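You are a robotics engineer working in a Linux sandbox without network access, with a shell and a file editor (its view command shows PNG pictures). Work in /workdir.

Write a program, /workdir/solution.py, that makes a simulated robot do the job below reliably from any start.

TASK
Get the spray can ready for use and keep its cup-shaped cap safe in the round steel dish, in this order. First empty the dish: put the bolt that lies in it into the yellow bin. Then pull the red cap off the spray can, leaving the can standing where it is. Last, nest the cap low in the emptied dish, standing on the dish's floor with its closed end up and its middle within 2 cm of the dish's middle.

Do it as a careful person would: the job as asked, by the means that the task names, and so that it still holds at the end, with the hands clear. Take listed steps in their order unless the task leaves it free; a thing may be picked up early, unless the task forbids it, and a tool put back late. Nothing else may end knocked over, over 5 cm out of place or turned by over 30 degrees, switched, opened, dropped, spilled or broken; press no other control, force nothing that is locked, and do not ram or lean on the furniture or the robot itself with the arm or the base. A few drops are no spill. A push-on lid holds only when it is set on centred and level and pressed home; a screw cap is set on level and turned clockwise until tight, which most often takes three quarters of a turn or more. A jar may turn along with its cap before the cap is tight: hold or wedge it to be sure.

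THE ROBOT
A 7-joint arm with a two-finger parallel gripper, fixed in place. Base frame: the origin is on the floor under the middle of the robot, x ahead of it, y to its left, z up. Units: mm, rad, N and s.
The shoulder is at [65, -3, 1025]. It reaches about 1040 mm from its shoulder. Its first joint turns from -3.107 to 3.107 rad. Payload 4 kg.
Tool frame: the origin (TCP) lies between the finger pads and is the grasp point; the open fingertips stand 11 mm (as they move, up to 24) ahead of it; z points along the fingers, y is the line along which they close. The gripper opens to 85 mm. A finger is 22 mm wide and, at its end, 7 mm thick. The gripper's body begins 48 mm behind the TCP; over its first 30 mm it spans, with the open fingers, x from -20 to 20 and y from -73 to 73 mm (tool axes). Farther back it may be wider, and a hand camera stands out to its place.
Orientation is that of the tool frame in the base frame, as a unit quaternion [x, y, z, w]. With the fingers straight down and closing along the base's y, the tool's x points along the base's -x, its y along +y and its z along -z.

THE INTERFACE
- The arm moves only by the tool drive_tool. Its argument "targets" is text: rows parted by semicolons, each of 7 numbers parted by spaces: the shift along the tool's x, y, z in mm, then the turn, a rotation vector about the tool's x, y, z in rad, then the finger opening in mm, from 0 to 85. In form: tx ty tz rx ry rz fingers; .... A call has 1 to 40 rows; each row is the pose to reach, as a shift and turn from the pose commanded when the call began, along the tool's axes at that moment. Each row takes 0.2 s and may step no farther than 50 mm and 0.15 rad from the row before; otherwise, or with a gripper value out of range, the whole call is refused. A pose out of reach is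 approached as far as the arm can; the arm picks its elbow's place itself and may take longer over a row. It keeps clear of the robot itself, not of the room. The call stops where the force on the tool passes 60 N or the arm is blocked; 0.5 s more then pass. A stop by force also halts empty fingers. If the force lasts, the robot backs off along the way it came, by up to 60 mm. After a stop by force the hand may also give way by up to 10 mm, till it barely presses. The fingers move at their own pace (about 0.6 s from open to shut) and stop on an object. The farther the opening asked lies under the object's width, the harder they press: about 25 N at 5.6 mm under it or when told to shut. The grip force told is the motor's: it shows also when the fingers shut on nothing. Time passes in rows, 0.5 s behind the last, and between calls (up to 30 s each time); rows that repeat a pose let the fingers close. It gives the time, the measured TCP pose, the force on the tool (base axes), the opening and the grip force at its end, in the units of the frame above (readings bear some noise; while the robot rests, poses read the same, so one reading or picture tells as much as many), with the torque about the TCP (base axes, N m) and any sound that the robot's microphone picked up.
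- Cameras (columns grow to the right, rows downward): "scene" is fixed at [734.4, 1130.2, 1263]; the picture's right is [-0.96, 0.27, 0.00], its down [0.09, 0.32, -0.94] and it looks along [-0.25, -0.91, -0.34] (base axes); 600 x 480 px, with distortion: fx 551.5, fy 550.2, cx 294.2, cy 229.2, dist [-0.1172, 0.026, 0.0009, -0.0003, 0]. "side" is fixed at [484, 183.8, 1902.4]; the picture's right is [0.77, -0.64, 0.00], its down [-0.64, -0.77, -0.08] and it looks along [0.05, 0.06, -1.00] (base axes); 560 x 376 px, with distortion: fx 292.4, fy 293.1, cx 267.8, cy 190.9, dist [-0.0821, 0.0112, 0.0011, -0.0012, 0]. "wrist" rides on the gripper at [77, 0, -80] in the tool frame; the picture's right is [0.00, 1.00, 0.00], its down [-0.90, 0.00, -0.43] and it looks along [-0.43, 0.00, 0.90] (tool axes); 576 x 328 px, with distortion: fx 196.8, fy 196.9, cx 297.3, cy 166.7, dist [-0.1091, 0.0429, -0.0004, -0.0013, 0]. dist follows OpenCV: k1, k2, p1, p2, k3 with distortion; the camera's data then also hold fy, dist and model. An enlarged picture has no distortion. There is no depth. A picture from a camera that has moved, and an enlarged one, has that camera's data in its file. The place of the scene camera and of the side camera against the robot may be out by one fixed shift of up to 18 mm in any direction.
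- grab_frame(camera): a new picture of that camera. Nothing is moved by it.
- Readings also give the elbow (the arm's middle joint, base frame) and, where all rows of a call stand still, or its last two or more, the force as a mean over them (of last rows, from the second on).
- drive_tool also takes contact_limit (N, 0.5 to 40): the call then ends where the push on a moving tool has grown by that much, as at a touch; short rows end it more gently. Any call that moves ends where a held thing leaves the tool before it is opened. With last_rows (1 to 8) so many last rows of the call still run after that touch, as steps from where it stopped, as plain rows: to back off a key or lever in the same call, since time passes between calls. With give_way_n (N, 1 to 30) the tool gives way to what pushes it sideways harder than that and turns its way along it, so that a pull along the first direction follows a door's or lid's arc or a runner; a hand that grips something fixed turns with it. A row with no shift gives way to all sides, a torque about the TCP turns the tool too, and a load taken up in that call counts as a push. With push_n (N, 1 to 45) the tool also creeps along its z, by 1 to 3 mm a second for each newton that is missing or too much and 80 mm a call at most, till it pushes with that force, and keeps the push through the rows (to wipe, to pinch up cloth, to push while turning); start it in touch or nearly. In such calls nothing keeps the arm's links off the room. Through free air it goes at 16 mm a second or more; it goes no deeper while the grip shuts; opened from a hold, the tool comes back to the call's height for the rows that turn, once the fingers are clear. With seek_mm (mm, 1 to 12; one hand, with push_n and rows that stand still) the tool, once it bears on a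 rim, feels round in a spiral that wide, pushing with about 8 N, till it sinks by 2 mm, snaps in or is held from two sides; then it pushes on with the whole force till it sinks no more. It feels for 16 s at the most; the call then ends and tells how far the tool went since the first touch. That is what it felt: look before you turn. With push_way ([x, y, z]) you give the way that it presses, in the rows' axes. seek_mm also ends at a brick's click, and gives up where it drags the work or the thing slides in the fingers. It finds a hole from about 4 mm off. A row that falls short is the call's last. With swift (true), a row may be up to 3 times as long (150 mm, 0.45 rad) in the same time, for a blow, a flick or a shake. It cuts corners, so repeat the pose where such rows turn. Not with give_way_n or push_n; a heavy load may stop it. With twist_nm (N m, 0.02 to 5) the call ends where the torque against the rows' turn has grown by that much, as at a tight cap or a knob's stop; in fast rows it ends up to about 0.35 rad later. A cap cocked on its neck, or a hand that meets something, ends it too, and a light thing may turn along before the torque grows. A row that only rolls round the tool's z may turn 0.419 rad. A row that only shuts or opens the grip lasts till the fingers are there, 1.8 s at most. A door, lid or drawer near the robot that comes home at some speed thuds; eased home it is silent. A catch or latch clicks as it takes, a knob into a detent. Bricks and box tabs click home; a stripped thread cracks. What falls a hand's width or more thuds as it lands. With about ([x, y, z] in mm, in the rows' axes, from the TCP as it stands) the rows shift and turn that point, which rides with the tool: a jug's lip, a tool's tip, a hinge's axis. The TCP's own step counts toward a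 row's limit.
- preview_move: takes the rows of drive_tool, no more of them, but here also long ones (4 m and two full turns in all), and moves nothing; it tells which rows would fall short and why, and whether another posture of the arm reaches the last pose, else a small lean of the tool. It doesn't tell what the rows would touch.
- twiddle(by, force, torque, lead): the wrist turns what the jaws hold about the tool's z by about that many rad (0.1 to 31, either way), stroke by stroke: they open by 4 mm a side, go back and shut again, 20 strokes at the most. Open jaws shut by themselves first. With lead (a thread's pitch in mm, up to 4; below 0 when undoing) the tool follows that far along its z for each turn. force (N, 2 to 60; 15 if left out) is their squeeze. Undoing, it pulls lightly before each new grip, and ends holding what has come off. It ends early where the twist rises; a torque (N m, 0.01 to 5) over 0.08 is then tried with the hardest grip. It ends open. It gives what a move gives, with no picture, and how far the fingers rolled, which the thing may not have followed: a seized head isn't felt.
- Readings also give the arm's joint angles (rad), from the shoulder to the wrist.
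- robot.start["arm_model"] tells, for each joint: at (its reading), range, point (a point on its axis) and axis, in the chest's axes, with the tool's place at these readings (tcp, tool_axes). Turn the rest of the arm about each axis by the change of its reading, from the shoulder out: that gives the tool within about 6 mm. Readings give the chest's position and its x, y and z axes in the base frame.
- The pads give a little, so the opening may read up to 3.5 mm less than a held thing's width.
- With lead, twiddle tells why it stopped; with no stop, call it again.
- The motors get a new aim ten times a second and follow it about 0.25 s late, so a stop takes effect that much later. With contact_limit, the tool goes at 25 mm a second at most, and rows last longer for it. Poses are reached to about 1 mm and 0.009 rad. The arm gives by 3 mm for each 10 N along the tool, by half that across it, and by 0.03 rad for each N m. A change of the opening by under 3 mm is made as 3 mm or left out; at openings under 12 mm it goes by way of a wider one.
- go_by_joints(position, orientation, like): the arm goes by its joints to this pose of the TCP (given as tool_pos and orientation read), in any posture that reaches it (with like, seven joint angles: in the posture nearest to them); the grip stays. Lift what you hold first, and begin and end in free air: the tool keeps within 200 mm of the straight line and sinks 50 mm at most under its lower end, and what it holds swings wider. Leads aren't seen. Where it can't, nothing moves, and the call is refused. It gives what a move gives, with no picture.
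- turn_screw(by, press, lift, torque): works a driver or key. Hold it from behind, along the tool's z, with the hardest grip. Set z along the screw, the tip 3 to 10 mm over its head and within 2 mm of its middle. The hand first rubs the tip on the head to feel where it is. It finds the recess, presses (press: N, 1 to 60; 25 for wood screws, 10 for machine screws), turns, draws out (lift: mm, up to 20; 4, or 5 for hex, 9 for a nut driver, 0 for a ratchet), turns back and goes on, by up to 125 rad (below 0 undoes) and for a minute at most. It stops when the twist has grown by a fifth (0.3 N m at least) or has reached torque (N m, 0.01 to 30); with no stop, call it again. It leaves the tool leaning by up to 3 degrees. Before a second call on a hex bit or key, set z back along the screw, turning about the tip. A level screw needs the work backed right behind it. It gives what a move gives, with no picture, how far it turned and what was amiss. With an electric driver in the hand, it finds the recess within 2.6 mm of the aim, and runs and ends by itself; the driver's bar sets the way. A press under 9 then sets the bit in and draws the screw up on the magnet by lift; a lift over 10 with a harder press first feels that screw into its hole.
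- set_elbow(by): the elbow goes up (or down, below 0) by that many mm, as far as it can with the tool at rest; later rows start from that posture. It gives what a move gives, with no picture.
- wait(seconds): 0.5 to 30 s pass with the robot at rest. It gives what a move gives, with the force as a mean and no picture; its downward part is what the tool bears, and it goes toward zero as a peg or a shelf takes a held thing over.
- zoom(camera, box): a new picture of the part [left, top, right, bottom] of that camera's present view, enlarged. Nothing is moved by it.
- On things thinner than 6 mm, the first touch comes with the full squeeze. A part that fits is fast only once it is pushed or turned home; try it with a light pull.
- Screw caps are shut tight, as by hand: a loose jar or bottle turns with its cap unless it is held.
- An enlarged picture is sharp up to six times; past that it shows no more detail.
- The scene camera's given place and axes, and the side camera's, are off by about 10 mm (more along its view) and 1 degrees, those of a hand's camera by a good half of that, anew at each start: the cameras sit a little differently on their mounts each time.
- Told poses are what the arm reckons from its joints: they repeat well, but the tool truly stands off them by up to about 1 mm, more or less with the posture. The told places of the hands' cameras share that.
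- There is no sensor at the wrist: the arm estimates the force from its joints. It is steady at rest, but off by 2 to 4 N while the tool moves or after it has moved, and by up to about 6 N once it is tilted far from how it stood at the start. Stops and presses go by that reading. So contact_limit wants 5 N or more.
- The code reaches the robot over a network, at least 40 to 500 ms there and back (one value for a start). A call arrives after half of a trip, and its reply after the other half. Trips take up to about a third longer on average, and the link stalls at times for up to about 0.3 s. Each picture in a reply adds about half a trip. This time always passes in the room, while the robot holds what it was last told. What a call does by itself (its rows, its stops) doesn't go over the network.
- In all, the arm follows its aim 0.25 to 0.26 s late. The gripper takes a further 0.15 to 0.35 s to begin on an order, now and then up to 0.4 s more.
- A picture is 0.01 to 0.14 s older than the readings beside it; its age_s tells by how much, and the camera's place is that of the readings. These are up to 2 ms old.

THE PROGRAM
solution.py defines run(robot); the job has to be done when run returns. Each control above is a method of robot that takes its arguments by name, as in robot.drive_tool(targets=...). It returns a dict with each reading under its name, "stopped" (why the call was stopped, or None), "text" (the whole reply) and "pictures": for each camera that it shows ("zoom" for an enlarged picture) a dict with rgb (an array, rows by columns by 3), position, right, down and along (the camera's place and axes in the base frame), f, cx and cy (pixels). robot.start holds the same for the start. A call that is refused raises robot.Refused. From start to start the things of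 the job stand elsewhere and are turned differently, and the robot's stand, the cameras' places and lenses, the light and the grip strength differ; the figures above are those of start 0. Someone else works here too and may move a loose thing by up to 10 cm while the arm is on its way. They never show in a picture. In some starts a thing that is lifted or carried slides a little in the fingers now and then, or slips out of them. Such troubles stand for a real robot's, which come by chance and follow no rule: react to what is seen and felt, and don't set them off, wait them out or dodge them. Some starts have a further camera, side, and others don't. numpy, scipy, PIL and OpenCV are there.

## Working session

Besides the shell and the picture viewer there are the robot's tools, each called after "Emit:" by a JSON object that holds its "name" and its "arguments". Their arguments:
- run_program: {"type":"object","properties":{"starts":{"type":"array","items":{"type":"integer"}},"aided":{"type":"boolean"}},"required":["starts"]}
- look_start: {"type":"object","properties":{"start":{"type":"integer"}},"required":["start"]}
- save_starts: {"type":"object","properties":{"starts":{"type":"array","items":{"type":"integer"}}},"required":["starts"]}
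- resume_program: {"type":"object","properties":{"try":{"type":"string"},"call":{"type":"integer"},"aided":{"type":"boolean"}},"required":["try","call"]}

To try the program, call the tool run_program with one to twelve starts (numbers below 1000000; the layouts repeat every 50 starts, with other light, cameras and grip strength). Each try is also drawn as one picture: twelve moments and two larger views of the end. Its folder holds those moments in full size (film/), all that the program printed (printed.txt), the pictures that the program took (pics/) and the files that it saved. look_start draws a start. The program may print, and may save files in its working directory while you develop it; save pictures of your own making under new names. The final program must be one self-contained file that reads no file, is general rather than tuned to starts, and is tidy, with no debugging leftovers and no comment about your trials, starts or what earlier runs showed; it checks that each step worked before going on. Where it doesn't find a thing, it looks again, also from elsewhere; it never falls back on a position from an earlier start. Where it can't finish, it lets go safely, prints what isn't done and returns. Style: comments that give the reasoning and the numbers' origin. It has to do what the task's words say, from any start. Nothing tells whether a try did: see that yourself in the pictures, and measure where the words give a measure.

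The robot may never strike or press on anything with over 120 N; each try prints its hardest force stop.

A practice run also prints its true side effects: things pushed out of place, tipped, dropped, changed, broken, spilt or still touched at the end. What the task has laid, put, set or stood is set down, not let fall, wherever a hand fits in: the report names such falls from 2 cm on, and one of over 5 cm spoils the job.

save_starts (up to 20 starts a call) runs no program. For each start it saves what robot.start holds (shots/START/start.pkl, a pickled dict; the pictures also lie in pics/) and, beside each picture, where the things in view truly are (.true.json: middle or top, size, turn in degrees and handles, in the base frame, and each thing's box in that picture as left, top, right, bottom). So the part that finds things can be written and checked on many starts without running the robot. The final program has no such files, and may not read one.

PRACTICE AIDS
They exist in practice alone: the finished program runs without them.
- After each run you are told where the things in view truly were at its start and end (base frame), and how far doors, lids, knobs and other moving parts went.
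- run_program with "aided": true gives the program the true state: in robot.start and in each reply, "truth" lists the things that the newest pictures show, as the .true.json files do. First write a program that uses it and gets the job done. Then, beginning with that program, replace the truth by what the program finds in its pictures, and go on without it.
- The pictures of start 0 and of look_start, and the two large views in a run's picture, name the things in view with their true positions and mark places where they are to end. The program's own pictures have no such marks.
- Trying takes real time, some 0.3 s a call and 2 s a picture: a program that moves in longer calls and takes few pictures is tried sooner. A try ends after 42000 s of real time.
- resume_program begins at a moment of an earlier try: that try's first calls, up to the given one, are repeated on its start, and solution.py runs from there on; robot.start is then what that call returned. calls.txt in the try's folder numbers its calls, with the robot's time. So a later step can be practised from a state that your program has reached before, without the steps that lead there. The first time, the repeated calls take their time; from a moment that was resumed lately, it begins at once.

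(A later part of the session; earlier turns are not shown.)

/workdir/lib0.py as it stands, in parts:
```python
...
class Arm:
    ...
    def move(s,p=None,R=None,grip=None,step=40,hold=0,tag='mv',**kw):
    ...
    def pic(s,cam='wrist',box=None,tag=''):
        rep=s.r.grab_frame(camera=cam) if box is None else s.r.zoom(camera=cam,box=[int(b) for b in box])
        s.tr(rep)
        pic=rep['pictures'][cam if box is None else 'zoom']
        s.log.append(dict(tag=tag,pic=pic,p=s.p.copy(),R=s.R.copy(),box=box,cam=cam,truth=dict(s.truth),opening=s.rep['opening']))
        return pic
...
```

Emit:
{"name": "run_program", "arguments": {"starts": [0,1,2,3,4,5], "aided": true}}

```text
start 0: the program ran to its end; ended at 115 s after 101 calls; force stops 0; side effects: lubricant can tipped; parts dish was pushed out of place; lubricant can was pushed out of place; lubricant can/cap was dropped, not set down; picture: runs/007_start0/film.png
truly, at the start (base frame, mm): bolt middle [585.0, 250.0, 803.0], turned -90.0 degrees; parts bin middle [567.0, 26.0, 842.0], turned 123.0 degrees; penetrating oil can middle [620.0, 684.0, 861.0], turned -120.0 degrees; lid middle [620.0, 684.0, 933.0], turned -120.0 degrees; parts dish top [585.0, 250.0, 794.0], turned -90.0 degrees
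truly, at the end (base frame, mm): bolt middle [549.0, 16.0, 793.0], turned -148.0 degrees; parts bin middle [567.0, 26.0, 843.0], turned 123.0 degrees; penetrating oil can middle [528.0, 223.0, 843.0], turned -122.0 degrees; lid middle [657.0, 282.0, 803.0], turned -21.0 degrees; parts dish top [513.0, 217.0, 794.0], turned -95.0 degrees; steel parts dish middle [513.0, 217.0, 801.0], turned -95.0 degrees
0 j [0.627, 1.18, -0.918, 0.778, 1.196, 0.73, -0.524] None [] None
grip t 65.8 p [620.4 683.2 937.4] cmd [620. 684. 937.] rerr [-4.55 -1.42  2.03] F [-1.2, 0.1, 0.1] T [0.16, -0.05, -0.23] o 64.8 24.9 j [0.625, 1.178, -0.916, 0.778, 1.196, 0.728, -0.524] None [] None
   rock 0.03 [-1.0, -1.8, 0.3] [-0.11, -0.34, -0.25] []
   rock -0.03 [-3.0, -0.2, 2.7] [0.38, 0.31, -0.16] []
amp 0.03 fz [-5.3, -3.0, -2.9] | lid [620.0, 685.0, 940.0] -120.0 0 can [620.0, 685.0, 868.0] -120.0 0 F [-1.0, -0.3, -2.9] T [0.17, -0.1, -0.27] 64.8 None []
   rock 0.05 [-0.4, -1.7, 1.3] [0.12, -0.38, -0.14] []
   rock -0.05 [-2.7, 1.2, 1.2] [0.59, 0.03, -0.24] []
amp 0.05 fz [-3.5, -3.4, -5.3] | lid [620.0, 685.0, 940.0] -120.0 0 can [620.0, 685.0, 868.0] -120.0 0 F [-0.5, -0.5, -5.3] T [0.5, -0.12, -0.22] 64.8 None []
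   rock 0.08 [-1.3, -0.9, 0.6] [0.17, -0.31, -0.36] []
   rock -0.08 [-1.2, 0.0, 1.0] [0.44, 0.09, -0.3] []
amp 0.08 fz [-4.0, -4.2, -3.9] | lid [620.0, 685.0, 940.0] -119.0 0 can [619.0, 685.0, 868.0] -119.0 0 F [0.0, -0.3, -3.9] T [0.28, -0.11, -0.13] 64.8 None []
   rock 0.12 [-0.8, -1.6, 1.1] [0.28, -0.34, -0.13] []
   rock -0.12 [-2.2, -0.4, 3.9] [0.55, 0.49, -0.11] []
amp 0.12 fz [-4.3, -3.4, -5.1] | lid [620.0, 685.0, 940.0] -120.0 0 can [620.0, 685.0, 868.0] -120.0 0 F [-0.4, -0.6, -5.1] T [0.39, -0.15, -0.04] 64.8 None []
   rock 0.16 [-0.5, -1.2, 1.9] [0.12, -0.38, -0.3] []
   rock -0.16 [-2.7, -0.2, 2.8] [0.29, 0.11, -0.22] []
amp 0.16 fz [-5.4, -5.4, -3.5] | lid [619.0, 685.0, 940.0] -119.0 0 can [619.0, 686.0, 868.0] -119.0 0 F [-1.1, -0.2, -3.5] T [0.2, -0.19, -0.32] 64.8 None []
off t 103.7 p [619.9 683.9 986. ] cmd [620. 684. 985.] rerr [ 0.83  0.89 -1.51] F [-1.6, -1.1, -4.2] T [0.25, -0.23, -0.24] o 64.8 23.8 j [0.637, 1.14, -0.963, 0.702, 1.143, 0.815, -0.433] None [] None
carry t 107.9 p [520.9 219.4 985.3] cmd [521.8 219.9 985. ] rerr [-1.33  1.4   0.66] F [0.4, 0.5, -2.6] T [0.11, 0.09, -0.15] o 64.8 24.3 j [-0.159, 0.269, -0.719, 2.196, 1.861, 0.202, -1.81] None [] None
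touchdish t 110.6 p [584.4 250.  866.4] cmd [584.4 250.  866.4] rerr [0. 0. 0.] F [-1.2, -0.8, -0.1] T [0.24, -0.04, -0.28] o 64.5 23.6 j [-0.129, 0.791, -0.836, 2.112, 2.325, 0.627, -2.07] stopped in row 2: the force on the tool changed by as much as was asked; the commanded pose now lies on the row's line, as far along as the tool got [] None
end | lid [657.0, 282.0, 803.0] -21.0 180 can [528.0, 223.0, 843.0] -122.0 77 F [-1.1, -0.7, -0.7] T [0.23, -0.22, -0.03] 85.2 None []

start 1: the program ran to its end; ended at 124 s after 101 calls; force stops 0; side effects: none; picture: runs/007_start1/film.png
truly, at the start (base frame, mm): bolt middle [535.0, 150.0, 803.0], turned -90.0 degrees; parts bin middle [462.0, -274.0, 842.0], turned 1.0 degrees; penetrating oil can middle [466.0, 323.0, 861.0], turned 41.0 degrees; lid middle [466.0, 323.0, 933.0], turned 41.0 degrees; parts dish top [535.0, 150.0, 794.0], turned -90.0 degrees
truly, at the end (base frame, mm): bolt middle [446.0, -209.0, 793.0], turned 91.0 degrees; parts bin middle [460.0, -273.0, 843.0], turned 2.0 degrees; penetrating oil can middle [463.0, 322.0, 861.0], turned 39.0 degrees; lid middle [463.0, 322.0, 933.0], turned 39.0 degrees; parts dish top [535.0, 150.0, 794.0], turned -90.0 degrees; steel parts dish middle [535.0, 150.0, 801.0], turned -90.0 degrees
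9, 0.99, 1.576, -0.691, 1.052, 0.501] None [] None
grip t 73.5 p [479.7 348.2 949.1] cmd [479.7 348.2 949.1] rerr [0. 0. 0.] F [2.5, 0.2, 0.4] T [-0.05, 0.02, 0.15] o 30.8 2.6 j [1.276, 0.639, 0.988, 1.58, -0.691, 1.049, 0.501] stopped in row 1: the held thing left the tool; the commanded pose is now the measured one [] None
   rock 0.03 [1.4, 2.2, -1.0] [-0.37, 0.01, 0.0] []
   rock -0.03 [1.8, 0.4, -0.4] [-0.06, 0.01, 0.06] []
amp 0.03 fz [0.0, -0.8, -0.6] | lid [454.0, 314.0, 935.0] 38.0 5 can [458.0, 318.0, 863.0] 38.0 5 F [1.3, 2.5, -0.6] T [-0.27, -0.11, -0.02] 0.0 None []
   rock 0.05 [1.8, 1.8, 1.1] [-0.2, 0.08, -0.01] []
   rock -0.05 [1.2, 0.8, -0.5] [-0.03, -0.07, 0.09] []
amp 0.05 fz [-1.3, -1.7, -1.3] | lid [455.0, 312.0, 935.0] 38.0 5 can [459.0, 317.0, 863.0] 38.0 5 F [0.8, 2.1, -1.3] T [-0.23, -0.09, -0.05] 0.0 None []
   rock 0.08 [0.6, 0.7, -0.4] [-0.15, -0.21, 0.1] []
   rock -0.08 [1.5, 0.3, 0.0] [-0.07, -0.2, 0.1] []
amp 0.08 fz [-0.1, -0.2, -1.3] | lid [455.0, 312.0, 935.0] 38.0 5 can [459.0, 317.0, 863.0] 38.0 5 F [1.6, 1.8, -1.3] T [-0.25, -0.09, -0.06] 0.0 None []
   rock 0.12 [1.9, 2.1, 1.9] [-0.35, 0.07, 0.13] []
   rock -0.12 [1.5, 0.7, -0.7] [-0.23, -0.06, 0.0] []
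amp 0.12 fz [-1.7, -2.1, -2.0] | lid [455.0, 312.0, 935.0] 38.0 5 can [459.0, 317.0, 863.0] 38.0 5 F [1.6, 0.7, -2.0] T [-0.13, 0.0, -0.06] 0.0 None []
   rock 0.16 [1.4, 0.7, 2.7] [-0.11, -0.04, -0.04] []
   rock -0.16 [1.9, 0.6, -0.9] [0.06, 0.02, -0.1] []
amp 0.16 fz [-1.5, -0.8, -1.6] | lid [455.0, 312.0, 935.0] 39.0 5 can [459.0, 317.0, 863.0] 39.0 5 F [0.9, 1.1, -1.6] T [-0.25, -0.09, 0.03] 0.0 None []
off t 112.5 p [479.2 347.8 998.6] cmd [479.7 348.2 997.1] rerr [-0.62  1.89 -0.09] F [2.4, 1.3, -0.6] T [-0.22, 0.18, -0.06] o 0.0 21.6 j [1.281, 0.579, 1.002, 1.489, -0.611, 1.155, 0.428] None [] None
carry t 114.9 p [467.6 128.5 985.7] cmd [468.25 128.92 985.  ] rerr [-0.14  3.88 -1.89] F [0.9, 0.4, 0.9] T [-0.14, -0.01, -0.03] o 0.0 21.9 j [1.271, 0.311, 1.236, 1.941, -0.461, 0.878, 0.476] None [] None
touchdish t 119.8 p [534.8 150.6 819.9] cmd [534.8 150.6 819.9] rerr [0. 0. 0.] F [1.7, 1.0, 1.0] T [-0.15, 0.15, 0.03] o 0.0 22.0 j [0.831, 0.698, 0.78, 1.95, -0.979, 0.59, 0.878] stopped in row 11: the force on the tool changed by as much as was asked; the commanded pose now lies on the row's line, as far along as the tool got [] None
end | lid [463.0, 322.0, 933.0] 39.0 0 can [463.0, 322.0, 861.0] 39.0 0 F [1.5, 1.2, -0.6] T [-0.19, -0.04, -0.16] 84.8 None []

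start 2: the program ran to its end; ended at 83 s after 68 calls; force stops 0; side effects: none; picture: runs/007_start2/film.png
truly, at the start (base frame, mm): bolt middle [585.0, 200.0, 803.0], turned -90.0 degrees; parts bin middle [621.0, -24.0, 842.0], turned -179.0 degrees; penetrating oil can middle [604.0, 631.0, 861.0], turned -163.0 degrees; lid middle [604.0, 631.0, 933.0], turned -163.0 degrees; parts dish top [585.0, 200.0, 794.0], turned -90.0 degrees
truly, at the end (base frame, mm): bolt middle [594.0, 189.0, 801.0], turned -133.0 degrees; parts bin middle [620.0, -50.0, 843.0], turned -175.0 degrees; penetrating oil can middle [604.0, 631.0, 861.0], turned -163.0 degrees; lid middle [604.0, 631.0, 933.0], turned -163.0 degrees; parts dish top [594.0, 156.0, 794.0], turned -95.0 degrees; steel parts dish middle [594.0, 156.0, 801.0], turned -95.0 degrees
] F [0.1, -0.6, 0.5] T [0.02, 0.2, 0.0] o 0.0 31.3 j [-2.508, -1.258, -2.986, 0.14, 2.976, -1.134, 3.053] None [] None
   rock 0.03 [0.1, -0.6, 0.5] [0.02, 0.2, 0.0] []
mv t 66.6 p [764.7 540.8 953.1] cmd [603.39 631.53 936.99] rerr [-151.66   -5.04  284.17] F [0.9, -1.5, -1.1] T [0.26, 0.14, 0.05] o 0.0 31.6 j [-2.492, -1.3, -2.948, 0.042, 3.004, -1.194, 3.033] None [] None
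   rock -0.03 [0.9, -1.5, -1.1] [0.26, 0.14, 0.05] []
mv t 67.4 p [765.7 540.6 952.8] cmd [604. 631. 937.] rerr [-153.83    2.58  280.72] F [-0.2, -1.4, 1.2] T [0.11, 0.19, -0.03] o 0.0 31.2 j [-2.501, -1.295, -2.958, 0.051, 2.986, -1.187, 3.039] None [] None
mv t 68.3 p [765.5 540.2 955.5] cmd [604. 631. 940.] rerr [-156.94    3.77  281.69] F [0.2, -1.2, 0.6] T [0.07, 0.19, -0.02] o 0.0 31.3 j [-2.503, -1.304, -2.957, 0.024, 2.985, -1.206, 3.037] None [] None
mv t 69.3 p [765.2 540.5 958. ] cmd [604. 631. 942.] rerr [-156.94    3.77  281.69] F [0.4, -1.5, 0.2] T [0.2, 0.17, 0.01] o 0.0 31.7 j [-2.503, -1.302, -2.955, 0.021, 2.985, -1.208, 3.037] None [] None
mv t 71.0 p [764.9 539.8 959.5] cmd [604. 631. 944.] rerr [-156.94    3.77  281.69] F [0.4, -0.8, 1.2] T [0.11, 0.24, -0.05] o 0.0 31.3 j [-2.503, -1.299, -2.953, 0.021, 2.983, -1.211, 3.037] None [] None
amp 0.03 fz [0.6, 0.2, 1.2] | lid [604.0, 631.0, 933.0] -163.0 0 can [604.0, 631.0, 861.0] -163.0 0 F [0.4, -0.8, 1.2] T [0.11, 0.24, -0.05] 0.0 None []
off t 71.9 p [764.5 539.6 965.2] cmd [604. 631. 985.] rerr [-156.58    8.6   281.01] F [0.7, -0.7, 1.1] T [0.03, 0.27, -0.04] o 0.0 31.0 j [-2.503, -1.29, -2.948, 0.026, 2.978, -1.211, 3.037] None [] None
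carry t 76.4 p [543.9 133.7 957. ] cmd [521.64 176.95 985.  ] rerr [-156.31   -5.71  281.6 ] F [0.1, -1.3, 1.0] T [0.24, 0.16, 0.05] o 0.0 31.8 j [-2.468, -0.283, -2.67, 2.079, 2.979, -0.216, 3.067] None [] None
mv t 77.8 p [612.2 141.6 836.6] cmd [587. 202. 865.] rerr [-156.31   -5.71  281.6 ] F [-1.1, -0.5, 3.0] T [0.09, 0.14, 0.05] o 0.0 31.4 j [-2.775, -0.625, -2.993, 2.009, 2.981, 0.08, 3.068] None [] None
touchdish t 79.7 p [611.1 142.3 818.3] cmd [611.1 142.3 818.3] rerr [0. 0. 0.] F [-1.5, 3.0, 1.7] T [-0.08, -0.03, -0.11] o 0.0 31.5 j [-2.791, -0.667, -3.014, 2.025, 2.993, 0.143, 3.06] stopped in row 6: the force on the tool changed by as much as was asked; the commanded pose now lies on the row's line, as far along as the tool got [] None
end | lid [604.0, 631.0, 933.0] -163.0 0 can [604.0, 631.0, 861.0] -163.0 0 F [-0.5, -0.2, -0.1] T [0.11, -0.06, -0.1] 85.1 None []

start 3: the program ran to its end; ended at 109 s after 101 calls; force stops 1, the hardest at 95 N; side effects: lubricant can tipped; lubricant can was pushed out of place; lubricant can/cap was dropped, not set down; picture: runs/007_start3/film.png
truly, at the start (base frame, mm): bolt middle [535.0, 150.0, 803.0], turned -90.0 degrees; parts bin middle [500.0, -91.0, 842.0], turned 98.0 degrees; penetrating oil can middle [511.0, 511.0, 861.0], turned 131.0 degrees; lid middle [511.0, 511.0, 933.0], turned 131.0 degrees; parts dish top [535.0, 150.0, 794.0], turned -90.0 degrees; steel parts dish middle [535.0, 150.0, 801.0], turned -90.0 degrees
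truly, at the end (base frame, mm): bolt middle [443.0, -47.0, 791.0], turned -164.0 degrees; parts bin middle [500.0, -88.0, 843.0], turned 98.0 degrees; penetrating oil can middle [616.0, 478.0, 815.0], turned -97.0 degrees; lid middle [688.0, 468.0, 816.0], turned -97.0 degrees; parts dish top [511.0, 134.0, 795.0], turned -109.0 degrees; steel parts dish middle [511.0, 134.0, 802.0], turned -109.0 degrees
 508.86 936.81] rerr [-13.51   6.54   0.02] F [0.8, 0.5, 0.8] T [-0.35, -0.37, 0.0] o 65.2 42.8 j [1.096, 0.852, 0.71, 1.07, -0.731, 1.178, 0.415] None [] None
   rock 0.12 [0.8, 0.5, 0.8] [-0.35, -0.37, 0.0] []
mv t 85.6 p [507.8 514.8 941.6] cmd [508.58 513.14 936.81] rerr [7.98 7.53 6.4 ] F [-2.3, 2.2, 2.4] T [0.01, 0.14, -0.02] o 65.2 42.4 j [1.269, 0.883, 0.846, 1.073, -0.6, 1.133, 0.312] None [] None
   rock -0.12 [-2.3, 2.2, 2.4] [0.01, 0.14, -0.02] []
amp 0.12 fz [-3.9, -4.2, -3.8] | lid [511.0, 511.0, 940.0] 130.0 1 can [511.0, 510.0, 868.0] 130.0 1 F [-1.5, 1.8, -3.8] T [-0.2, -0.21, -0.12] 65.2 None []
mv t 91.5 p [515.  508.2 941.6] cmd [514.23 508.15 936.66] rerr [-10.03  10.41  -5.04] F [1.1, 1.2, 3.1] T [-0.58, -0.16, 0.03] o 65.2 41.8 j [1.066, 0.845, 0.688, 1.08, -0.763, 1.182, 0.447] None [] None
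   rock 0.16 [1.1, 1.2, 3.1] [-0.58, -0.16, 0.03] []
mv t 93.0 p [506.9 514.7 941.9] cmd [507.77 513.85 936.66] rerr [7.89 9.97 1.3 ] F [-2.1, 1.6, 2.0] T [0.16, 0.26, -0.05] o 65.2 41.9 j [1.299, 0.89, 0.869, 1.08, -0.576, 1.121, 0.3] None [] None
   rock -0.16 [-2.1, 1.6, 2.0] [0.16, 0.26, -0.05] []
amp 0.16 fz [-3.6, -3.6, -4.0] | lid [511.0, 511.0, 940.0] 129.0 1 can [511.0, 510.0, 868.0] 129.0 1 F [-0.6, 1.1, -4.0] T [-0.1, 0.07, -0.05] 65.2 None []
off t 99.2 p [511.2 511.4 987.6] cmd [511. 511. 985.] rerr [-3.9   4.92  1.1 ] F [-0.8, 1.2, -3.7] T [-0.2, -0.07, -0.1] o 65.2 41.2 j [1.164, 0.827, 0.782, 0.977, -0.628, 1.26, 0.323] None [] None
carry t 102.7 p [467.6 129.1 985.7] cmd [468.25 128.92 985.  ] rerr [2.75 4.64 6.46] F [-0.5, 0.9, -3.1] T [-0.17, 0.05, 0.02] o 65.2 40.8 j [1.225, 0.279, 1.155, 1.941, -0.41, 0.855, 0.419] None [] None
mv t 104.3 p [537.  148.  931.7] cmd [537.  148.  931.7] rerr [0. 0. 0.] F [-0.7, 2.2, -5.1] T [-0.17, -0.17, 0.09] o 65.2 42.4 j [0.946, 0.497, 0.946, 1.857, -0.686, 0.782, 0.625] stopped in row 4: the force on the tool passed its limit at 95 N (the readings are from after the stop); the commanded pose is now the measured one [] None
touchdish t 105.7 p [535.8 146.5 928.2] cmd [535.8 146.5 928.2] rerr [0. 0. 0.] F [-0.8, 0.3, -2.5] T [0.02, -0.07, 0.11] o 65.2 42.8 j [0.932, 0.499, 0.932, 1.862, -0.695, 0.775, 0.634] stopped in row 3: the force on the tool changed by as much as was asked; the commanded pose now lies on the row's line, as far along as the tool got [] None
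end | lid [686.0, 458.0, 817.0] -94.0 88 can [615.0, 468.0, 815.0] -94.0 88 F [-0.2, 0.8, -0.6] T [-0.06, 0.08, -0.09] 85.1 None []

start 4: the program ran to its end; ended at 120 s after 101 calls; force stops 1, the hardest at 84 N; side effects: lubricant can was pushed out of place; picture: runs/007_start4/film.png
truly, at the start (base frame, mm): bolt middle [585.0, 200.0, 803.0], turned -90.0 degrees; parts bin middle [567.0, -165.0, 842.0], turned 30.0 degrees; penetrating oil can middle [613.0, 336.0, 861.0], turned 2.0 degrees; lid middle [613.0, 336.0, 933.0], turned 2.0 degrees; parts dish top [585.0, 200.0, 794.0], turned -90.0 degrees
truly, at the end (base frame, mm): bolt middle [559.0, -148.0, 793.0], turned 119.0 degrees; parts bin middle [567.0, -165.0, 843.0], turned 30.0 degrees; penetrating oil can middle [552.0, 189.0, 875.0], turned -21.0 degrees; lid middle [552.0, 189.0, 947.0], turned -21.0 degrees; parts dish top [568.0, 198.0, 794.0], turned -90.0 degrees; steel parts dish middle [568.0, 198.0, 801.0], turned -90.0 degrees
] None
   rock 0.03 [1.4, -1.7, 1.8] [-0.37, -0.15, 0.1] []
   rock -0.03 [1.2, 1.9, 1.5] [0.1, 0.55, 0.13] []
amp 0.03 fz [-4.2, -6.4, -5.5] | lid [613.0, 335.0, 941.0] 2.0 1 can [613.0, 336.0, 869.0] 2.0 1 F [4.4, 1.8, -5.5] T [-0.31, 0.57, 0.1] 65.5 None []
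   rock 0.05 [4.2, -3.0, -1.4] [0.18, 0.41, 0.35] []
   rock -0.05 [1.8, -0.4, 0.5] [0.04, 0.3, 0.11] []
amp 0.05 fz [-4.1, -4.0, -3.5] | lid [614.0, 335.0, 941.0] 1.0 1 can [614.0, 336.0, 869.0] 1.0 1 F [2.6, -0.4, -3.5] T [0.1, 0.34, 0.24] 65.5 None []
   rock 0.08 [0.9, 0.6, -0.6] [-0.01, 0.3, 0.17] []
   rock -0.08 [1.7, -0.1, -1.4] [0.27, 0.33, 0.19] []
amp 0.08 fz [-3.7, -4.0, -4.5] | lid [614.0, 335.0, 941.0] 1.0 1 can [614.0, 336.0, 868.0] 1.0 1 F [1.4, -0.4, -4.5] T [0.09, 0.08, 0.13] 65.2 None []
   rock 0.12 [3.0, -0.9, 2.0] [-0.15, 0.13, 0.17] []
   rock -0.12 [1.3, -0.2, 4.0] [0.15, 0.69, 0.02] []
amp 0.12 fz [-5.4, -5.5, -6.5] | lid [614.0, 335.0, 941.0] 1.0 1 can [614.0, 336.0, 869.0] 1.0 1 F [0.9, -1.1, -6.5] T [0.12, 0.06, 0.04] 65.5 None []
   rock 0.16 [1.6, -2.5, 3.7] [-0.04, -0.23, 0.25] []
   rock -0.16 [-0.9, 1.1, 2.0] [0.12, -0.06, 0.03] []
amp 0.16 fz [-3.2, -3.7, -3.3] | lid [614.0, 335.0, 941.0] 1.0 1 can [614.0, 336.0, 869.0] 1.0 1 F [1.9, 0.3, -3.3] T [0.0, 0.22, 0.22] 65.5 None []
off t 111.6 p [613.3 335.7 984.8] cmd [613. 336. 985.] rerr [-1.95  4.33  2.43] F [1.0, -2.3, -4.7] T [0.3, 0.11, 0.27] o 65.5 19.7 j [0.079, 0.939, -1.201, 1.112, 0.99, 1.344, -0.539] None [] None
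carry t 113.7 p [519.  174.6 984.5] cmd [519.59 175.08 985.  ] rerr [-0.68 -1.   -3.21] F [3.2, 1.1, -2.5] T [-0.17, 0.43, 0.09] o 65.5 19.4 j [-0.442, 0.7, -1.365, 1.696, 0.885, 1.143, -0.744] None [] None
mv t 115.3 p [580.5 202.2 933.8] cmd [580.5 202.2 933.8] rerr [0. 0. 0.] F [0.7, -0.3, -3.1] T [0.11, 0.08, 0.16] o 65.9 17.8 j [-0.291, 0.829, -1.215, 1.607, 1.025, 1.061, -0.782] stopped in row 4: the force on the tool passed its limit at 84 N (the readings are from after the stop); the commanded pose is now the measured one [] None
touchdish t 116.6 p [580.5 202.3 932.6] cmd [580.5 202.3 932.6] rerr [0. 0. 0.] F [2.8, -0.6, -0.9] T [0.03, 0.49, 0.22] o 65.9 18.4 j [-0.288, 0.829, -1.21, 1.606, 1.019, 1.061, -0.778] stopped in row 3: the force on the tool changed by as much as was asked; the commanded pose now lies on the row's line, as far along as the tool got [] None
end | lid [552.0, 189.0, 947.0] -21.0 0 can [552.0, 189.0, 875.0] -21.0 0 F [1.5, 1.4, -0.3] T [-0.2, 0.17, 0.03] 85.1 None []

start 5: the program ran to its end; ended at 165 s after 101 calls; force stops 1, the hardest at 94 N; side effects: lubricant can tipped; lubricant can was pushed out of place; lubricant can/cap was dropped, not set down; picture: runs/007_start5/film.png
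truly, at the start (base frame, mm): bolt middle [485.0, 200.0, 803.0], turned -90.0 degrees; parts bin middle [450.0, -66.0, 842.0], turned -141.0 degrees; penetrating oil can middle [426.0, 566.0, 861.0], turned -36.0 degrees; lid middle [426.0, 566.0, 933.0], turned -36.0 degrees; parts dish top [485.0, 200.0, 794.0], turned -90.0 degrees
truly, at the end (base frame, mm): bolt middle [377.0, -45.0, 793.0], turned 96.0 degrees; parts bin middle [450.0, -66.0, 843.0], turned -141.0 degrees; penetrating oil can middle [515.0, 209.0, 846.0], turned -71.0 degrees; lid middle [579.0, 234.0, 864.0], turned -71.0 degrees; parts dish top [486.0, 197.0, 794.0], turned -94.0 degrees; steel parts dish middle [486.0, 197.0, 801.0], turned -94.0 degrees
 -3.5, -3.3] | lid [427.0, 565.0, 940.0] -36.0 0 can [427.0, 566.0, 868.0] -36.0 0 F [-2.7, -0.9, -3.3] T [0.24, -0.43, -0.02] 66.0 None []
mv t 126.8 p [429.6 564.  941.3] cmd [428.71 564.24 936.81] rerr [-7.35  3.14  0.97] F [-2.5, -1.4, 2.1] T [0.1, -0.5, -0.06] o 66.0 31.8 j [1.066, 0.775, 0.286, 1.096, -0.387, 1.063, 0.246] None [] None
   rock 0.12 [-2.5, -1.4, 2.1] [0.1, -0.5, -0.06] []
   rock -0.12 [-4.2, 0.8, 0.8] [0.42, -0.18, 0.05] []
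amp 0.12 fz [-3.7, -3.7, -3.7] | lid [428.0, 565.0, 939.0] -36.0 1 can [427.0, 565.0, 867.0] -36.0 1 F [-2.4, -0.9, -3.7] T [0.34, -0.22, 0.01] 66.0 None []
mv t 137.3 p [431.7 563.1 941.5] cmd [429.61 563.66 936.66] rerr [-12.23   6.44   1.01] F [-1.2, -1.9, 2.8] T [-0.01, -0.79, 0.0] o 66.0 31.9 j [1.03, 0.775, 0.251, 1.096, -0.401, 1.063, 0.262] None [] None
   rock 0.16 [-1.2, -1.9, 2.8] [-0.01, -0.79, 0.0] []
mv t 139.0 p [420.5 569.4 941.2] cmd [422.39 568.34 936.66] rerr [17.67  2.67  1.71] F [-4.1, 0.2, 2.2] T [0.35, 0.19, 0.16] o 66.0 31.9 j [1.269, 0.789, 0.414, 1.098, -0.175, 1.033, 0.08] None [] None
   rock -0.16 [-4.1, 0.2, 2.2] [0.35, 0.19, 0.16] []
amp 0.16 fz [-3.5, -3.8, -4.2] | lid [427.0, 565.0, 940.0] -36.0 0 can [427.0, 566.0, 868.0] -36.0 0 F [-0.6, -0.9, -4.2] T [0.33, 0.01, 0.27] 66.0 None []
off t 150.1 p [426.9 565.1 985.8] cmd [426. 566. 985.] rerr [-1.04  3.03  6.17] F [-2.2, -0.5, -3.6] T [0.14, -0.29, 0.11] o 66.0 31.8 j [1.15, 0.745, 0.353, 1.009, -0.278, 1.161, 0.15] None [] None
carry t 154.6 p [421.  169.2 984.8] cmd [421.66 170.19 985.  ] rerr [ 2.51 -0.06  5.02] F [-3.1, -1.4, -3.8] T [0.23, -0.27, 0.2] o 66.0 31.9 j [0.953, 0.113, 0.581, 2.004, -0.113, 0.785, 0.122] None [] None
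mv t 157.1 p [491.5 201.8 934.9] cmd [491.5 201.8 934.9] rerr [0. 0. 0.] F [-0.8, -0.9, -0.3] T [0.25, -0.43, 0.07] o 65.1 31.4 j [0.838, 0.346, 0.538, 1.929, -0.361, 0.628, 0.349] stopped in row 4: the force on the tool passed its limit at 94 N (the readings are from after the stop); the commanded pose is now the measured one [] None
touchdish t 159.4 p [489.8 200.1 930.7] cmd [489.8 200.1 930.7] rerr [0. 0. 0.] F [-0.8, -1.5, -1.2] T [0.22, -0.33, 0.14] o 65.1 31.2 j [0.827, 0.353, 0.529, 1.929, -0.361, 0.63, 0.349] stopped in row 3: the force on the tool changed by as much as was asked; the commanded pose now lies on the row's line, as far along as the tool got [] None
end | lid [579.0, 234.0, 864.0] -71.0 76 can [515.0, 209.0, 846.0] -71.0 76 F [-2.1, -0.4, -0.5] T [0.12, -0.28, 0.14] 85.1 None []
```

```bash
cd /workdir; cat > e6h.py <<'E'
def setup(robot):
    global a,T,P0,R0,side,fw,up,pose,st,test
    a=Arm(robot); a.grip=0; T=a.truth; a.show=lambda t:None
    P0,R0=a.cp.copy(),a.cR.copy(); side=R0[:,1]; fw=np.cross([0,0,1],side); up=np.array([0,0,1.])
    def st(tag):
        a.pic('scene'); L,K=T['lid'],T['penetrating oil can']; r=a.rep
        print(tag,'|L',L['centre'],L['yaw'],L['tilt'],'K',K['centre'],K['yaw'],K['tilt'],'F',r['contact_force'],'T',r['wrist_torque'],r['opening'],r['stopped'] or '',[l for l in r['text'].split('\n') if 'sound' in l or 'hear' in l or 'click' in l] or '')
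    def pose(rv,piv,dz=0):
        Q=Rot.from_rotvec(rv).as_matrix(); c=np.array([P0[0],P0[1],piv]); return c+Q@(P0-c)+[0,0,dz],Q@R0
    def test(tag):
        a.move(P0,R0); a.move(P0+[0,0,7],hold=1); st('TEST '+tag); a.move(P0)
        return T['penetrating oil can']['centre'][2]<863
E
cat > e6.py <<'E'
def run(robot):
    setup(robot)
    if test('plain'): return
    for an in (0.05,0.1): a.move(*pose(fw*an,910),hold=2); st(f'rock {an}')
    if test('rock'): return
    for an in (0.2,-0.2,0): a.move(*pose(up*an,930),hold=2); st(f'twist {an}')
    if test('twist'): return
    for an in (0.2,-0.2,0): a.move(*pose(up*an,930),hold=2)
    for an in (0.05,0.1): a.move(*pose(fw*an,910),hold=2); st(f'rock {an}')
    if test('twist+rock'): return
    for dz in (-1,-2,-3,-4):
        a.move(*pose(fw*0,910,dz),hold=1); st(f'press {dz}')
        for an in (0.05,0.1,-0.05,-0.1): a.move(*pose(fw*an,910,dz),hold=1); st(f'rock {an}')
        if test(f'press {dz} rock'): return
E
cat lib0.py e6h.py e6.py > solution.py
```

```text
(no output)
```

Emit:
{"name": "resume_program", "arguments": {"try": "005_start0", "call": 12, "aided": true}}

```text
start 0: the program ran to its end; ended at 25 s after 4 calls; force stops 0; side effects: lubricant can/cap is still touched; picture: runs/008_start0/film.png
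truly, at the start (base frame, mm): bolt middle [585.0, 250.0, 803.0], turned -90.0 degrees; parts bin middle [567.0, 26.0, 842.0], turned 123.0 degrees; penetrating oil can middle [620.0, 684.0, 861.0], turned -120.0 degrees; lid middle [620.0, 684.0, 933.0], turned -120.0 degrees; parts dish top [585.0, 250.0, 794.0], turned -90.0 degrees
truly, at the end (base frame, mm): bolt middle [585.0, 250.0, 803.0], turned -90.0 degrees; parts bin middle [567.0, 26.0, 842.0], turned 123.0 degrees; penetrating oil can middle [620.0, 684.0, 862.0], turned -120.0 degrees; lid middle [620.0, 685.0, 934.0], turned -120.0 degrees; parts dish top [585.0, 250.0, 794.0], turned -90.0 degrees; nipple tray middle [605.0, 970.0, 788.0], turned -90.0 degrees
TEST plain |L [620.0, 685.0, 941.0] -120.0 0 K [620.0, 685.0, 869.0] -120.0 0 F [-1.9, 0.7, -4.7] T [0.29, -0.19, -0.41] 65.1
```

```bash
cd /workdir; sed -i "s/st('TEST '+tag); a.move(P0)/st('TEST '+tag); ok=T['penetrating oil can']['centre'][2]<864; a.move(P0)/; s/return T\['penetrating oil can'\]\['centre'\]\[2\]<863/return ok/; s/a.pic('scene'); L,K/L,K/; s/^    P0,R0=a.cp.copy/    a.pic('scene'); P0,R0=a.cp.copy/" e6h.py; cat lib0.py e6h.py e6.py > solution.py
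```

```text
(no output)
```

Emit:
{"name": "resume_program", "arguments": {"try": "005_start0", "call": 12, "aided": true}}

```text
start 0: the program ran to its end; ended at 80 s after 55 calls; force stops 0; side effects: lubricant can/cap is still touched; picture: runs/009_start0/film.png
truly, at the start (base frame, mm): bolt middle [585.0, 250.0, 803.0], turned -90.0 degrees; parts bin middle [567.0, 26.0, 842.0], turned 123.0 degrees; penetrating oil can middle [620.0, 684.0, 861.0], turned -120.0 degrees; lid middle [620.0, 684.0, 933.0], turned -120.0 degrees; parts dish top [585.0, 250.0, 794.0], turned -90.0 degrees
truly, at the end (base frame, mm): bolt middle [585.0, 250.0, 803.0], turned -90.0 degrees; parts bin middle [567.0, 26.0, 842.0], turned 123.0 degrees; penetrating oil can middle [619.0, 685.0, 862.0], turned -119.0 degrees; lid middle [619.0, 685.0, 934.0], turned -119.0 degrees; parts dish top [585.0, 250.0, 794.0], turned -90.0 degrees; nipple tray middle [605.0, 970.0, 788.0], turned -90.0 degrees
4.0, 863.0] -119.0 5 F [-1.3, 0.7, 1.7] T [0.58, 0.41, -0.09] 64.8  
TEST press -1 rock |L [620.0, 685.0, 942.0] -119.0 0 K [620.0, 685.0, 869.0] -119.0 0 F [-0.7, 0.5, -3.3] T [0.07, -0.13, -0.35] 64.8  
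press -2 |L [620.0, 685.0, 933.0] -119.0 0 K [620.0, 685.0, 861.0] -119.0 0 F [-0.1, -1.3, -2.4] T [0.14, 0.1, -0.09] 64.8  
rock 0.05 |L [621.0, 685.0, 934.0] -119.0 3 K [618.0, 687.0, 862.0] -119.0 3 F [-0.5, -0.1, -1.9] T [0.08, -0.05, -0.22] 64.8  
rock 0.1 |L [622.0, 684.0, 935.0] -119.0 5 K [617.0, 688.0, 863.0] -119.0 5 F [-0.2, -0.4, 0.3] T [0.01, -0.35, -0.3] 64.8  
rock -0.05 |L [618.0, 686.0, 934.0] -120.0 2 K [620.0, 684.0, 862.0] -120.0 2 F [-2.0, 0.7, 0.2] T [0.41, 0.17, -0.24] 64.8  
rock -0.1 |L [618.0, 687.0, 935.0] -120.0 5 K [623.0, 683.0, 863.0] -120.0 5 F [-1.9, -0.1, 0.7] T [0.56, 0.04, -0.17] 64.8  
TEST press -2 rock |L [620.0, 684.0, 940.0] -119.0 0 K [620.0, 684.0, 868.0] -119.0 0 F [-0.5, 0.1, -3.3] T [0.16, -0.04, -0.12] 64.8  
press -3 |L [620.0, 685.0, 933.0] -119.0 0 K [620.0, 685.0, 861.0] -119.0 0 F [-0.4, -1.0, 0.1] T [0.2, -0.03, -0.02] 64.8  
rock 0.05 |L [621.0, 684.0, 934.0] -119.0 2 K [619.0, 685.0, 862.0] -119.0 2 F [0.1, -0.5, 3.5] T [-0.1, -0.16, -0.07] 64.8  
rock 0.1 |L [623.0, 682.0, 935.0] -120.0 5 K [618.0, 686.0, 863.0] -119.0 5 F [0.7, -2.8, 1.4] T [0.02, -0.48, -0.15] 64.8  
rock -0.05 |L [618.0, 687.0, 934.0] -119.0 2 K [619.0, 685.0, 862.0] -119.0 2 F [-2.2, 1.3, 2.7] T [0.31, 0.27, -0.25] 64.8  
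rock -0.1 |L [617.0, 687.0, 935.0] -119.0 5 K [621.0, 684.0, 863.0] -119.0 5 F [-2.0, 0.7, 3.5] T [0.65, 0.29, -0.13] 64.8  
TEST press -3 rock |L [620.0, 685.0, 941.0] -119.0 0 K [619.0, 685.0, 869.0] -119.0 0 F [-1.1, -1.1, -4.4] T [0.39, -0.21, -0.22] 64.8  
press -4 |L [620.0, 685.0, 933.0] -119.0 0 K [619.0, 685.0, 861.0] -119.0 0 F [0.8, -0.4, 0.9] T [0.36, 0.01, -0.01] 64.8  
rock 0.05 |L [623.0, 682.0, 934.0] -119.0 2 K [621.0, 684.0, 862.0] -119.0 2 F [0.6, -1.0, 3.2] T [-0.06, -0.42, -0.22] 64.8  
rock 0.1 |L [624.0, 682.0, 935.0] -119.0 5 K [619.0, 686.0, 863.0] -119.0 5 F [0.1, -1.5, 3.6] T [0.05, -0.34, -0.19] 64.8  
rock -0.05 |L [617.0, 687.0, 934.0] -119.0 2 K [619.0, 686.0, 862.0] -119.0 2 F [-1.8, 0.2, 2.0] T [0.71, 0.43, -0.11] 64.8  
rock -0.1 |L [616.0, 688.0, 935.0] -119.0 4 K [620.0, 685.0, 863.0] -119.0 4 F [-2.3, -0.9, 4.7] T [0.68, 0.47, -0.11] 64.8  
TEST press -4 rock |L [620.0, 684.0, 941.0] -119.0 1 K [619.0, 684.0, 869.0] -119.0 1 F [-2.8, -1.5, -3.3] T [0.26, -0.19, -0.24] 64.8
```

```bash
cd /workdir; cat runs/009_start0/printed.txt | tr -d ',' | sed 's/\.0\b//g'
```

```text
TEST plain |L [620 685 941] -120 0 K [620 685 869] -120 0 F [-2 -0.7 -4.8] T [0.38 -0.14 -0.33] 65.1  
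rock 0.05 |L [621 684 934] -120 2 K [618 686 862] -120 2 F [-1 -1.2 -3.2] T [0.36 -0.07 -0.26] 65.1  
rock 0.1 |L [622 683 935] -120 5 K [617 687 863] -120 5 F [-0.7 -0.3 -2.3] T [0.28 -0.3 -0.37] 65.1  
TEST rock |L [619 685 940] -120 0 K [620 685 868] -120 0 F [-2.2 0.2 -3.6] T [0.23 -0.13 -0.32] 65.1  
twist 0.2 |L [620 685 934] -109 0 K [620 685 862] -109 0 F [-1.8 -1.7 -2.7] T [0.3 -0.16 -0.09] 65.1  
twist -0.2 |L [620 685 934] -132 0 K [620 685 862] -132 0 F [-0.3 -0.2 -2] T [0.25 0.05 -0.24] 65.1  
twist 0 |L [620 685 934] -120 0 K [620 685 862] -120 0 F [-1.5 -0.5 -4.1] T [0.45 -0.17 -0.48] 65.1  
TEST twist |L [620 685 940] -120 0 K [620 685 868] -120 0 F [-0.9 -0.8 -3.7] T [0.45 -0.09 -0.31] 65.1  
rock 0.05 |L [621 684 934] -120 2 K [618 686 862] -120 2 F [-2 -1.2 -2.7] T [0.22 -0.34 -0.39] 64.8  
rock 0.1 |L [621 683 935] -120 5 K [616 688 863] -120 5 F [-1.4 -1.2 -0.2] T [0.24 -0.44 -0.33] 64.8  
TEST twist+rock |L [620 685 940] -120 0 K [620 685 868] -120 0 F [-1.8 0.1 -2.9] T [0.11 -0.27 -0.27] 64.8  
press -1 |L [620 685 933] -120 0 K [620 685 861] -120 0 F [-0.3 -0.9 -0.5] T [0.22 0.14 -0.03] 64.8  
rock 0.05 |L [620 684 934] -120 2 K [619 686 862] -120 2 F [-1.5 -1.1 -0.3] T [0.36 -0.36 -0.2] 64.8  
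rock 0.1 |L [622 683 935] -120 5 K [618 687 863] -120 5 F [-0.4 -2.4 2.8] T [-0.02 -0.44 -0.27] 64.8  
rock -0.05 |L [618 686 934] -120 2 K [620 684 862] -120 2 F [-2.6 0.1 1.3] T [0.45 0.13 -0.21] 64.8  
rock -0.1 |L [617 687 935] -119 5 K [622 684 863] -119 5 F [-1.3 0.7 1.7] T [0.58 0.41 -0.09] 64.8  
TEST press -1 rock |L [620 685 942] -119 0 K [620 685 869] -119 0 F [-0.7 0.5 -3.3] T [0.07 -0.13 -0.35] 64.8  
press -2 |L [620 685 933] -119 0 K [620 685 861] -119 0 F [-0.1 -1.3 -2.4] T [0.14 0.1 -0.09] 64.8  
rock 0.05 |L [621 685 934] -119 3 K [618 687 862] -119 3 F [-0.5 -0.1 -1.9] T [0.08 -0.05 -0.22] 64.8  
rock 0.1 |L [622 684 935] -119 5 K [617 688 863] -119 5 F [-0.2 -0.4 0.3] T [0.01 -0.35 -0.3] 64.8  
rock -0.05 |L [618 686 934] -120 2 K [620 684 862] -120 2 F [-2 0.7 0.2] T [0.41 0.17 -0.24] 64.8  
rock -0.1 |L [618 687 935] -120 5 K [623 683 863] -120 5 F [-1.9 -0.1 0.7] T [0.56 0.04 -0.17] 64.8  
TEST press -2 rock |L [620 684 940] -119 0 K [620 684 868] -119 0 F [-0.5 0.1 -3.3] T [0.16 -0.04 -0.12] 64.8  
press -3 |L [620 685 933] -119 0 K [620 685 861] -119 0 F [-0.4 -1 0.1] T [0.2 -0.03 -0.02] 64.8  
rock 0.05 |L [621 684 934] -119 2 K [619 685 862] -119 2 F [0.1 -0.5 3.5] T [-0.1 -0.16 -0.07] 64.8  
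rock 0.1 |L [623 682 935] -120 5 K [618 686 863] -119 5 F [0.7 -2.8 1.4] T [0.02 -0.48 -0.15] 64.8  
rock -0.05 |L [618 687 934] -119 2 K [619 685 862] -119 2 F [-2.2 1.3 2.7] T [0.31 0.27 -0.25] 64.8  
rock -0.1 |L [617 687 935] -119 5 K [621 684 863] -119 5 F [-2 0.7 3.5] T [0.65 0.29 -0.13] 64.8  
TEST press -3 rock |L [620 685 941] -119 0 K [619 685 869] -119 0 F [-1.1 -1.1 -4.4] T [0.39 -0.21 -0.22] 64.8  
press -4 |L [620 685 933] -119 0 K [619 685 861] -119 0 F [0.8 -0.4 0.9] T [0.36 0.01 -0.01] 64.8  
rock 0.05 |L [623 682 934] -119 2 K [621 684 862] -119 2 F [0.6 -1 3.2] T [-0.06 -0.42 -0.22] 64.8  
rock 0.1 |L [624 682 935] -119 5 K [619 686 863] -119 5 F [0.1 -1.5 3.6] T [0.05 -0.34 -0.19] 64.8  
rock -0.05 |L [617 687 934] -119 2 K [619 686 862] -119 2 F [-1.8 0.2 2] T [0.71 0.43 -0.11] 64.8  
rock -0.1 |L [616 688 935] -119 4 K [620 685 863] -119 4 F [-2.3 -0.9 4.7] T [0.68 0.47 -0.11] 64.8  
TEST press -4 rock |L [620 684 941] -119 1 K [619 684 869] -119 1 F [-2.8 -1.5 -3.3] T [0.26 -0.19 -0.24] 64.8  
```

```bash
cd /workdir; cat > e6.py <<'E'
def run(robot):
    setup(robot)
    for dz in (-2,-4,-7):
        a.move(*pose(fw*0,910,dz),hold=1); st(f'press {dz}')
        for an in (0.2,-0.2,0): a.move(*pose(up*an,930,dz),hold=1); st(f'twist {an}')
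        if test(f'press {dz} twist'): return
    for dz in (-4,-6,-8):
        a.move(*pose(fw*0,910,dz),hold=1); st(f'press {dz}')
        for an in (0.03,0.06,0.1,0.14): a.move(*pose(fw*an,910,dz),hold=1); st(f'rock {an}')
        if test(f'press {dz} rock'): return
E
cat lib0.py e6h.py e6.py > solution.py
```

```text
(no output)
```

Emit:
{"name": "resume_program", "arguments": {"try": "005_start0", "call": 12, "aided": true}}

```text
start 0: the program ran to its end; ended at 60 s after 38 calls; force stops 0; side effects: lubricant can/cap is still touched; picture: runs/010_start0/film.png
truly, at the start (base frame, mm): bolt middle [585.0, 250.0, 803.0], turned -90.0 degrees; parts bin middle [567.0, 26.0, 842.0], turned 123.0 degrees; penetrating oil can middle [620.0, 684.0, 861.0], turned -120.0 degrees; lid middle [620.0, 684.0, 933.0], turned -120.0 degrees; parts dish top [585.0, 250.0, 794.0], turned -90.0 degrees
truly, at the end (base frame, mm): bolt middle [585.0, 250.0, 803.0], turned -90.0 degrees; parts bin middle [567.0, 26.0, 842.0], turned 123.0 degrees; penetrating oil can middle [620.0, 685.0, 861.0], turned -120.0 degrees; lid middle [620.0, 685.0, 934.0], turned -119.0 degrees; parts dish top [585.0, 250.0, 794.0], turned -90.0 degrees; nipple tray middle [605.0, 970.0, 788.0], turned -90.0 degrees
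0 F [0.1, -2.8, 3.6] T [0.39, 0.04, -0.1] 64.8  
twist 0 |L [620.0, 686.0, 933.0] -120.0 0 K [620.0, 686.0, 861.0] -120.0 0 F [-0.3, 0.8, 3.6] T [0.47, -0.06, -0.3] 64.8  
TEST press -4 twist |L [620.0, 684.0, 940.0] -120.0 0 K [620.0, 684.0, 867.0] -120.0 0 F [-0.5, -1.1, -4.0] T [0.38, -0.09, -0.21] 64.8  
press -7 |L [620.0, 685.0, 933.0] -120.0 0 K [620.0, 685.0, 861.0] -120.0 0 F [-1.7, 0.2, 4.3] T [0.01, -0.04, -0.37] 64.8  
twist 0.2 |L [619.0, 687.0, 933.0] -108.0 0 K [619.0, 687.0, 861.0] -109.0 0 F [-1.2, 0.3, 2.4] T [0.47, 0.06, -0.17] 64.8  
twist -0.2 |L [622.0, 684.0, 933.0] -131.0 0 K [622.0, 684.0, 861.0] -131.0 0 F [-0.4, -2.9, 2.6] T [0.16, -0.14, -0.16] 64.8  
twist 0 |L [620.0, 687.0, 933.0] -120.0 1 K [621.0, 687.0, 861.0] -120.0 1 F [0.8, 1.0, 1.5] T [0.4, -0.27, -0.37] 64.8  
TEST press -7 twist |L [620.0, 684.0, 940.0] -120.0 0 K [620.0, 684.0, 868.0] -120.0 0 F [-1.9, -0.6, -4.6] T [0.39, -0.33, -0.47] 64.8  
press -4 |L [620.0, 685.0, 933.0] -120.0 0 K [620.0, 685.0, 861.0] -120.0 0 F [-1.3, -1.5, 3.1] T [0.09, 0.0, -0.29] 64.8  
rock 0.03 |L [622.0, 683.0, 933.0] -120.0 1 K [621.0, 684.0, 861.0] -120.0 1 F [-0.9, -0.7, 2.1] T [-0.02, -0.47, -0.44] 64.8  
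rock 0.06 |L [623.0, 682.0, 934.0] -120.0 2 K [621.0, 684.0, 862.0] -120.0 2 F [-0.8, -1.7, 4.1] T [-0.32, -0.6, -0.43] 64.8  
rock 0.1 |L [626.0, 680.0, 935.0] -120.0 4 K [622.0, 683.0, 863.0] -120.0 4 F [0.9, -2.8, 3.8] T [-0.23, -0.65, -0.34] 64.8  
rock 0.14 |L [626.0, 680.0, 935.0] -120.0 6 K [621.0, 684.0, 864.0] -120.0 6 F [-0.2, -3.6, 4.4] T [-0.19, -0.68, -0.37] 64.8  
TEST press -4 rock |L [620.0, 685.0, 941.0] -119.0 1 K [620.0, 684.0, 869.0] -119.0 1 F [-1.7, -0.5, -4.3] T [0.38, -0.17, -0.36] 64.8  
press -6 |L [620.0, 685.0, 933.0] -119.0 0 K [621.0, 684.0, 861.0] -119.0 0 F [-0.8, -1.8, 2.1] T [0.44, -0.13, -0.13] 64.8  
rock 0.03 |L [622.0, 684.0, 933.0] -120.0 1 K [621.0, 684.0, 861.0] -120.0 1 F [-1.3, -1.7, 3.2] T [0.09, -0.46, -0.29] 64.8  
rock 0.06 |L [621.0, 685.0, 934.0] -119.0 3 K [620.0, 685.0, 861.0] -120.0 0 F [-1.9, -2.1, 3.2] T [0.3, -0.21, -0.24] 64.8  ['heard: pop']
rock 0.1 |L [622.0, 684.0, 935.0] -119.0 5 K [620.0, 685.0, 861.0] -120.0 0 F [-2.5, -0.7, 5.6] T [-0.13, -0.25, -0.45] 64.8  
rock 0.14 |L [622.0, 683.0, 936.0] -119.0 7 K [620.0, 685.0, 861.0] -120.0 0 F [-1.4, -1.1, 4.9] T [0.13, -0.21, -0.37] 64.8  
TEST press -6 rock |L [620.0, 685.0, 940.0] -119.0 1 K [620.0, 685.0, 861.0] -120.0 0 F [-0.3, 0.0, 0.0] T [0.04, -0.04, -0.25] 64.8
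```

```bash
cd /workdir; cat > e6.py <<'E'
def run(robot):
    setup(robot)
    def s2(tag):
        r=a.rep; L,K=T['lid'],T['penetrating oil can']
        print(tag,'dp',a.p-P0,'rv',np.round(Rot.from_matrix(a.R@R0.T).as_rotvec()@np.c_[fw,side,up],3),'F',np.array(r.get('mean force',r['contact_force']))@np.c_[fw,side,up],'T',np.array(r['wrist_torque'])@np.c_[fw,side,up],L['tilt'],K['tilt'],r.get('heard'),r['stopped'])
        return r.get('heard') or 'heard' in r['text']
    s2('0')
    for dz in (-2,-4,-6,-8,-10):
        a.move(*pose(fw*0,910,dz),hold=2); s2(f'press {dz}')
    print(a.rep['text'])
    for an in np.arange(1,12)*0.01:
        a.move(*pose(fw*an,910,dz),hold=2)
        if s2(f'rock {an:.2f}'): print(a.rep['text'][-200:], list(a.rep)); break
    test('x')
E
cat lib0.py e6h.py e6.py > solution.py
```

```text
(no output)
```

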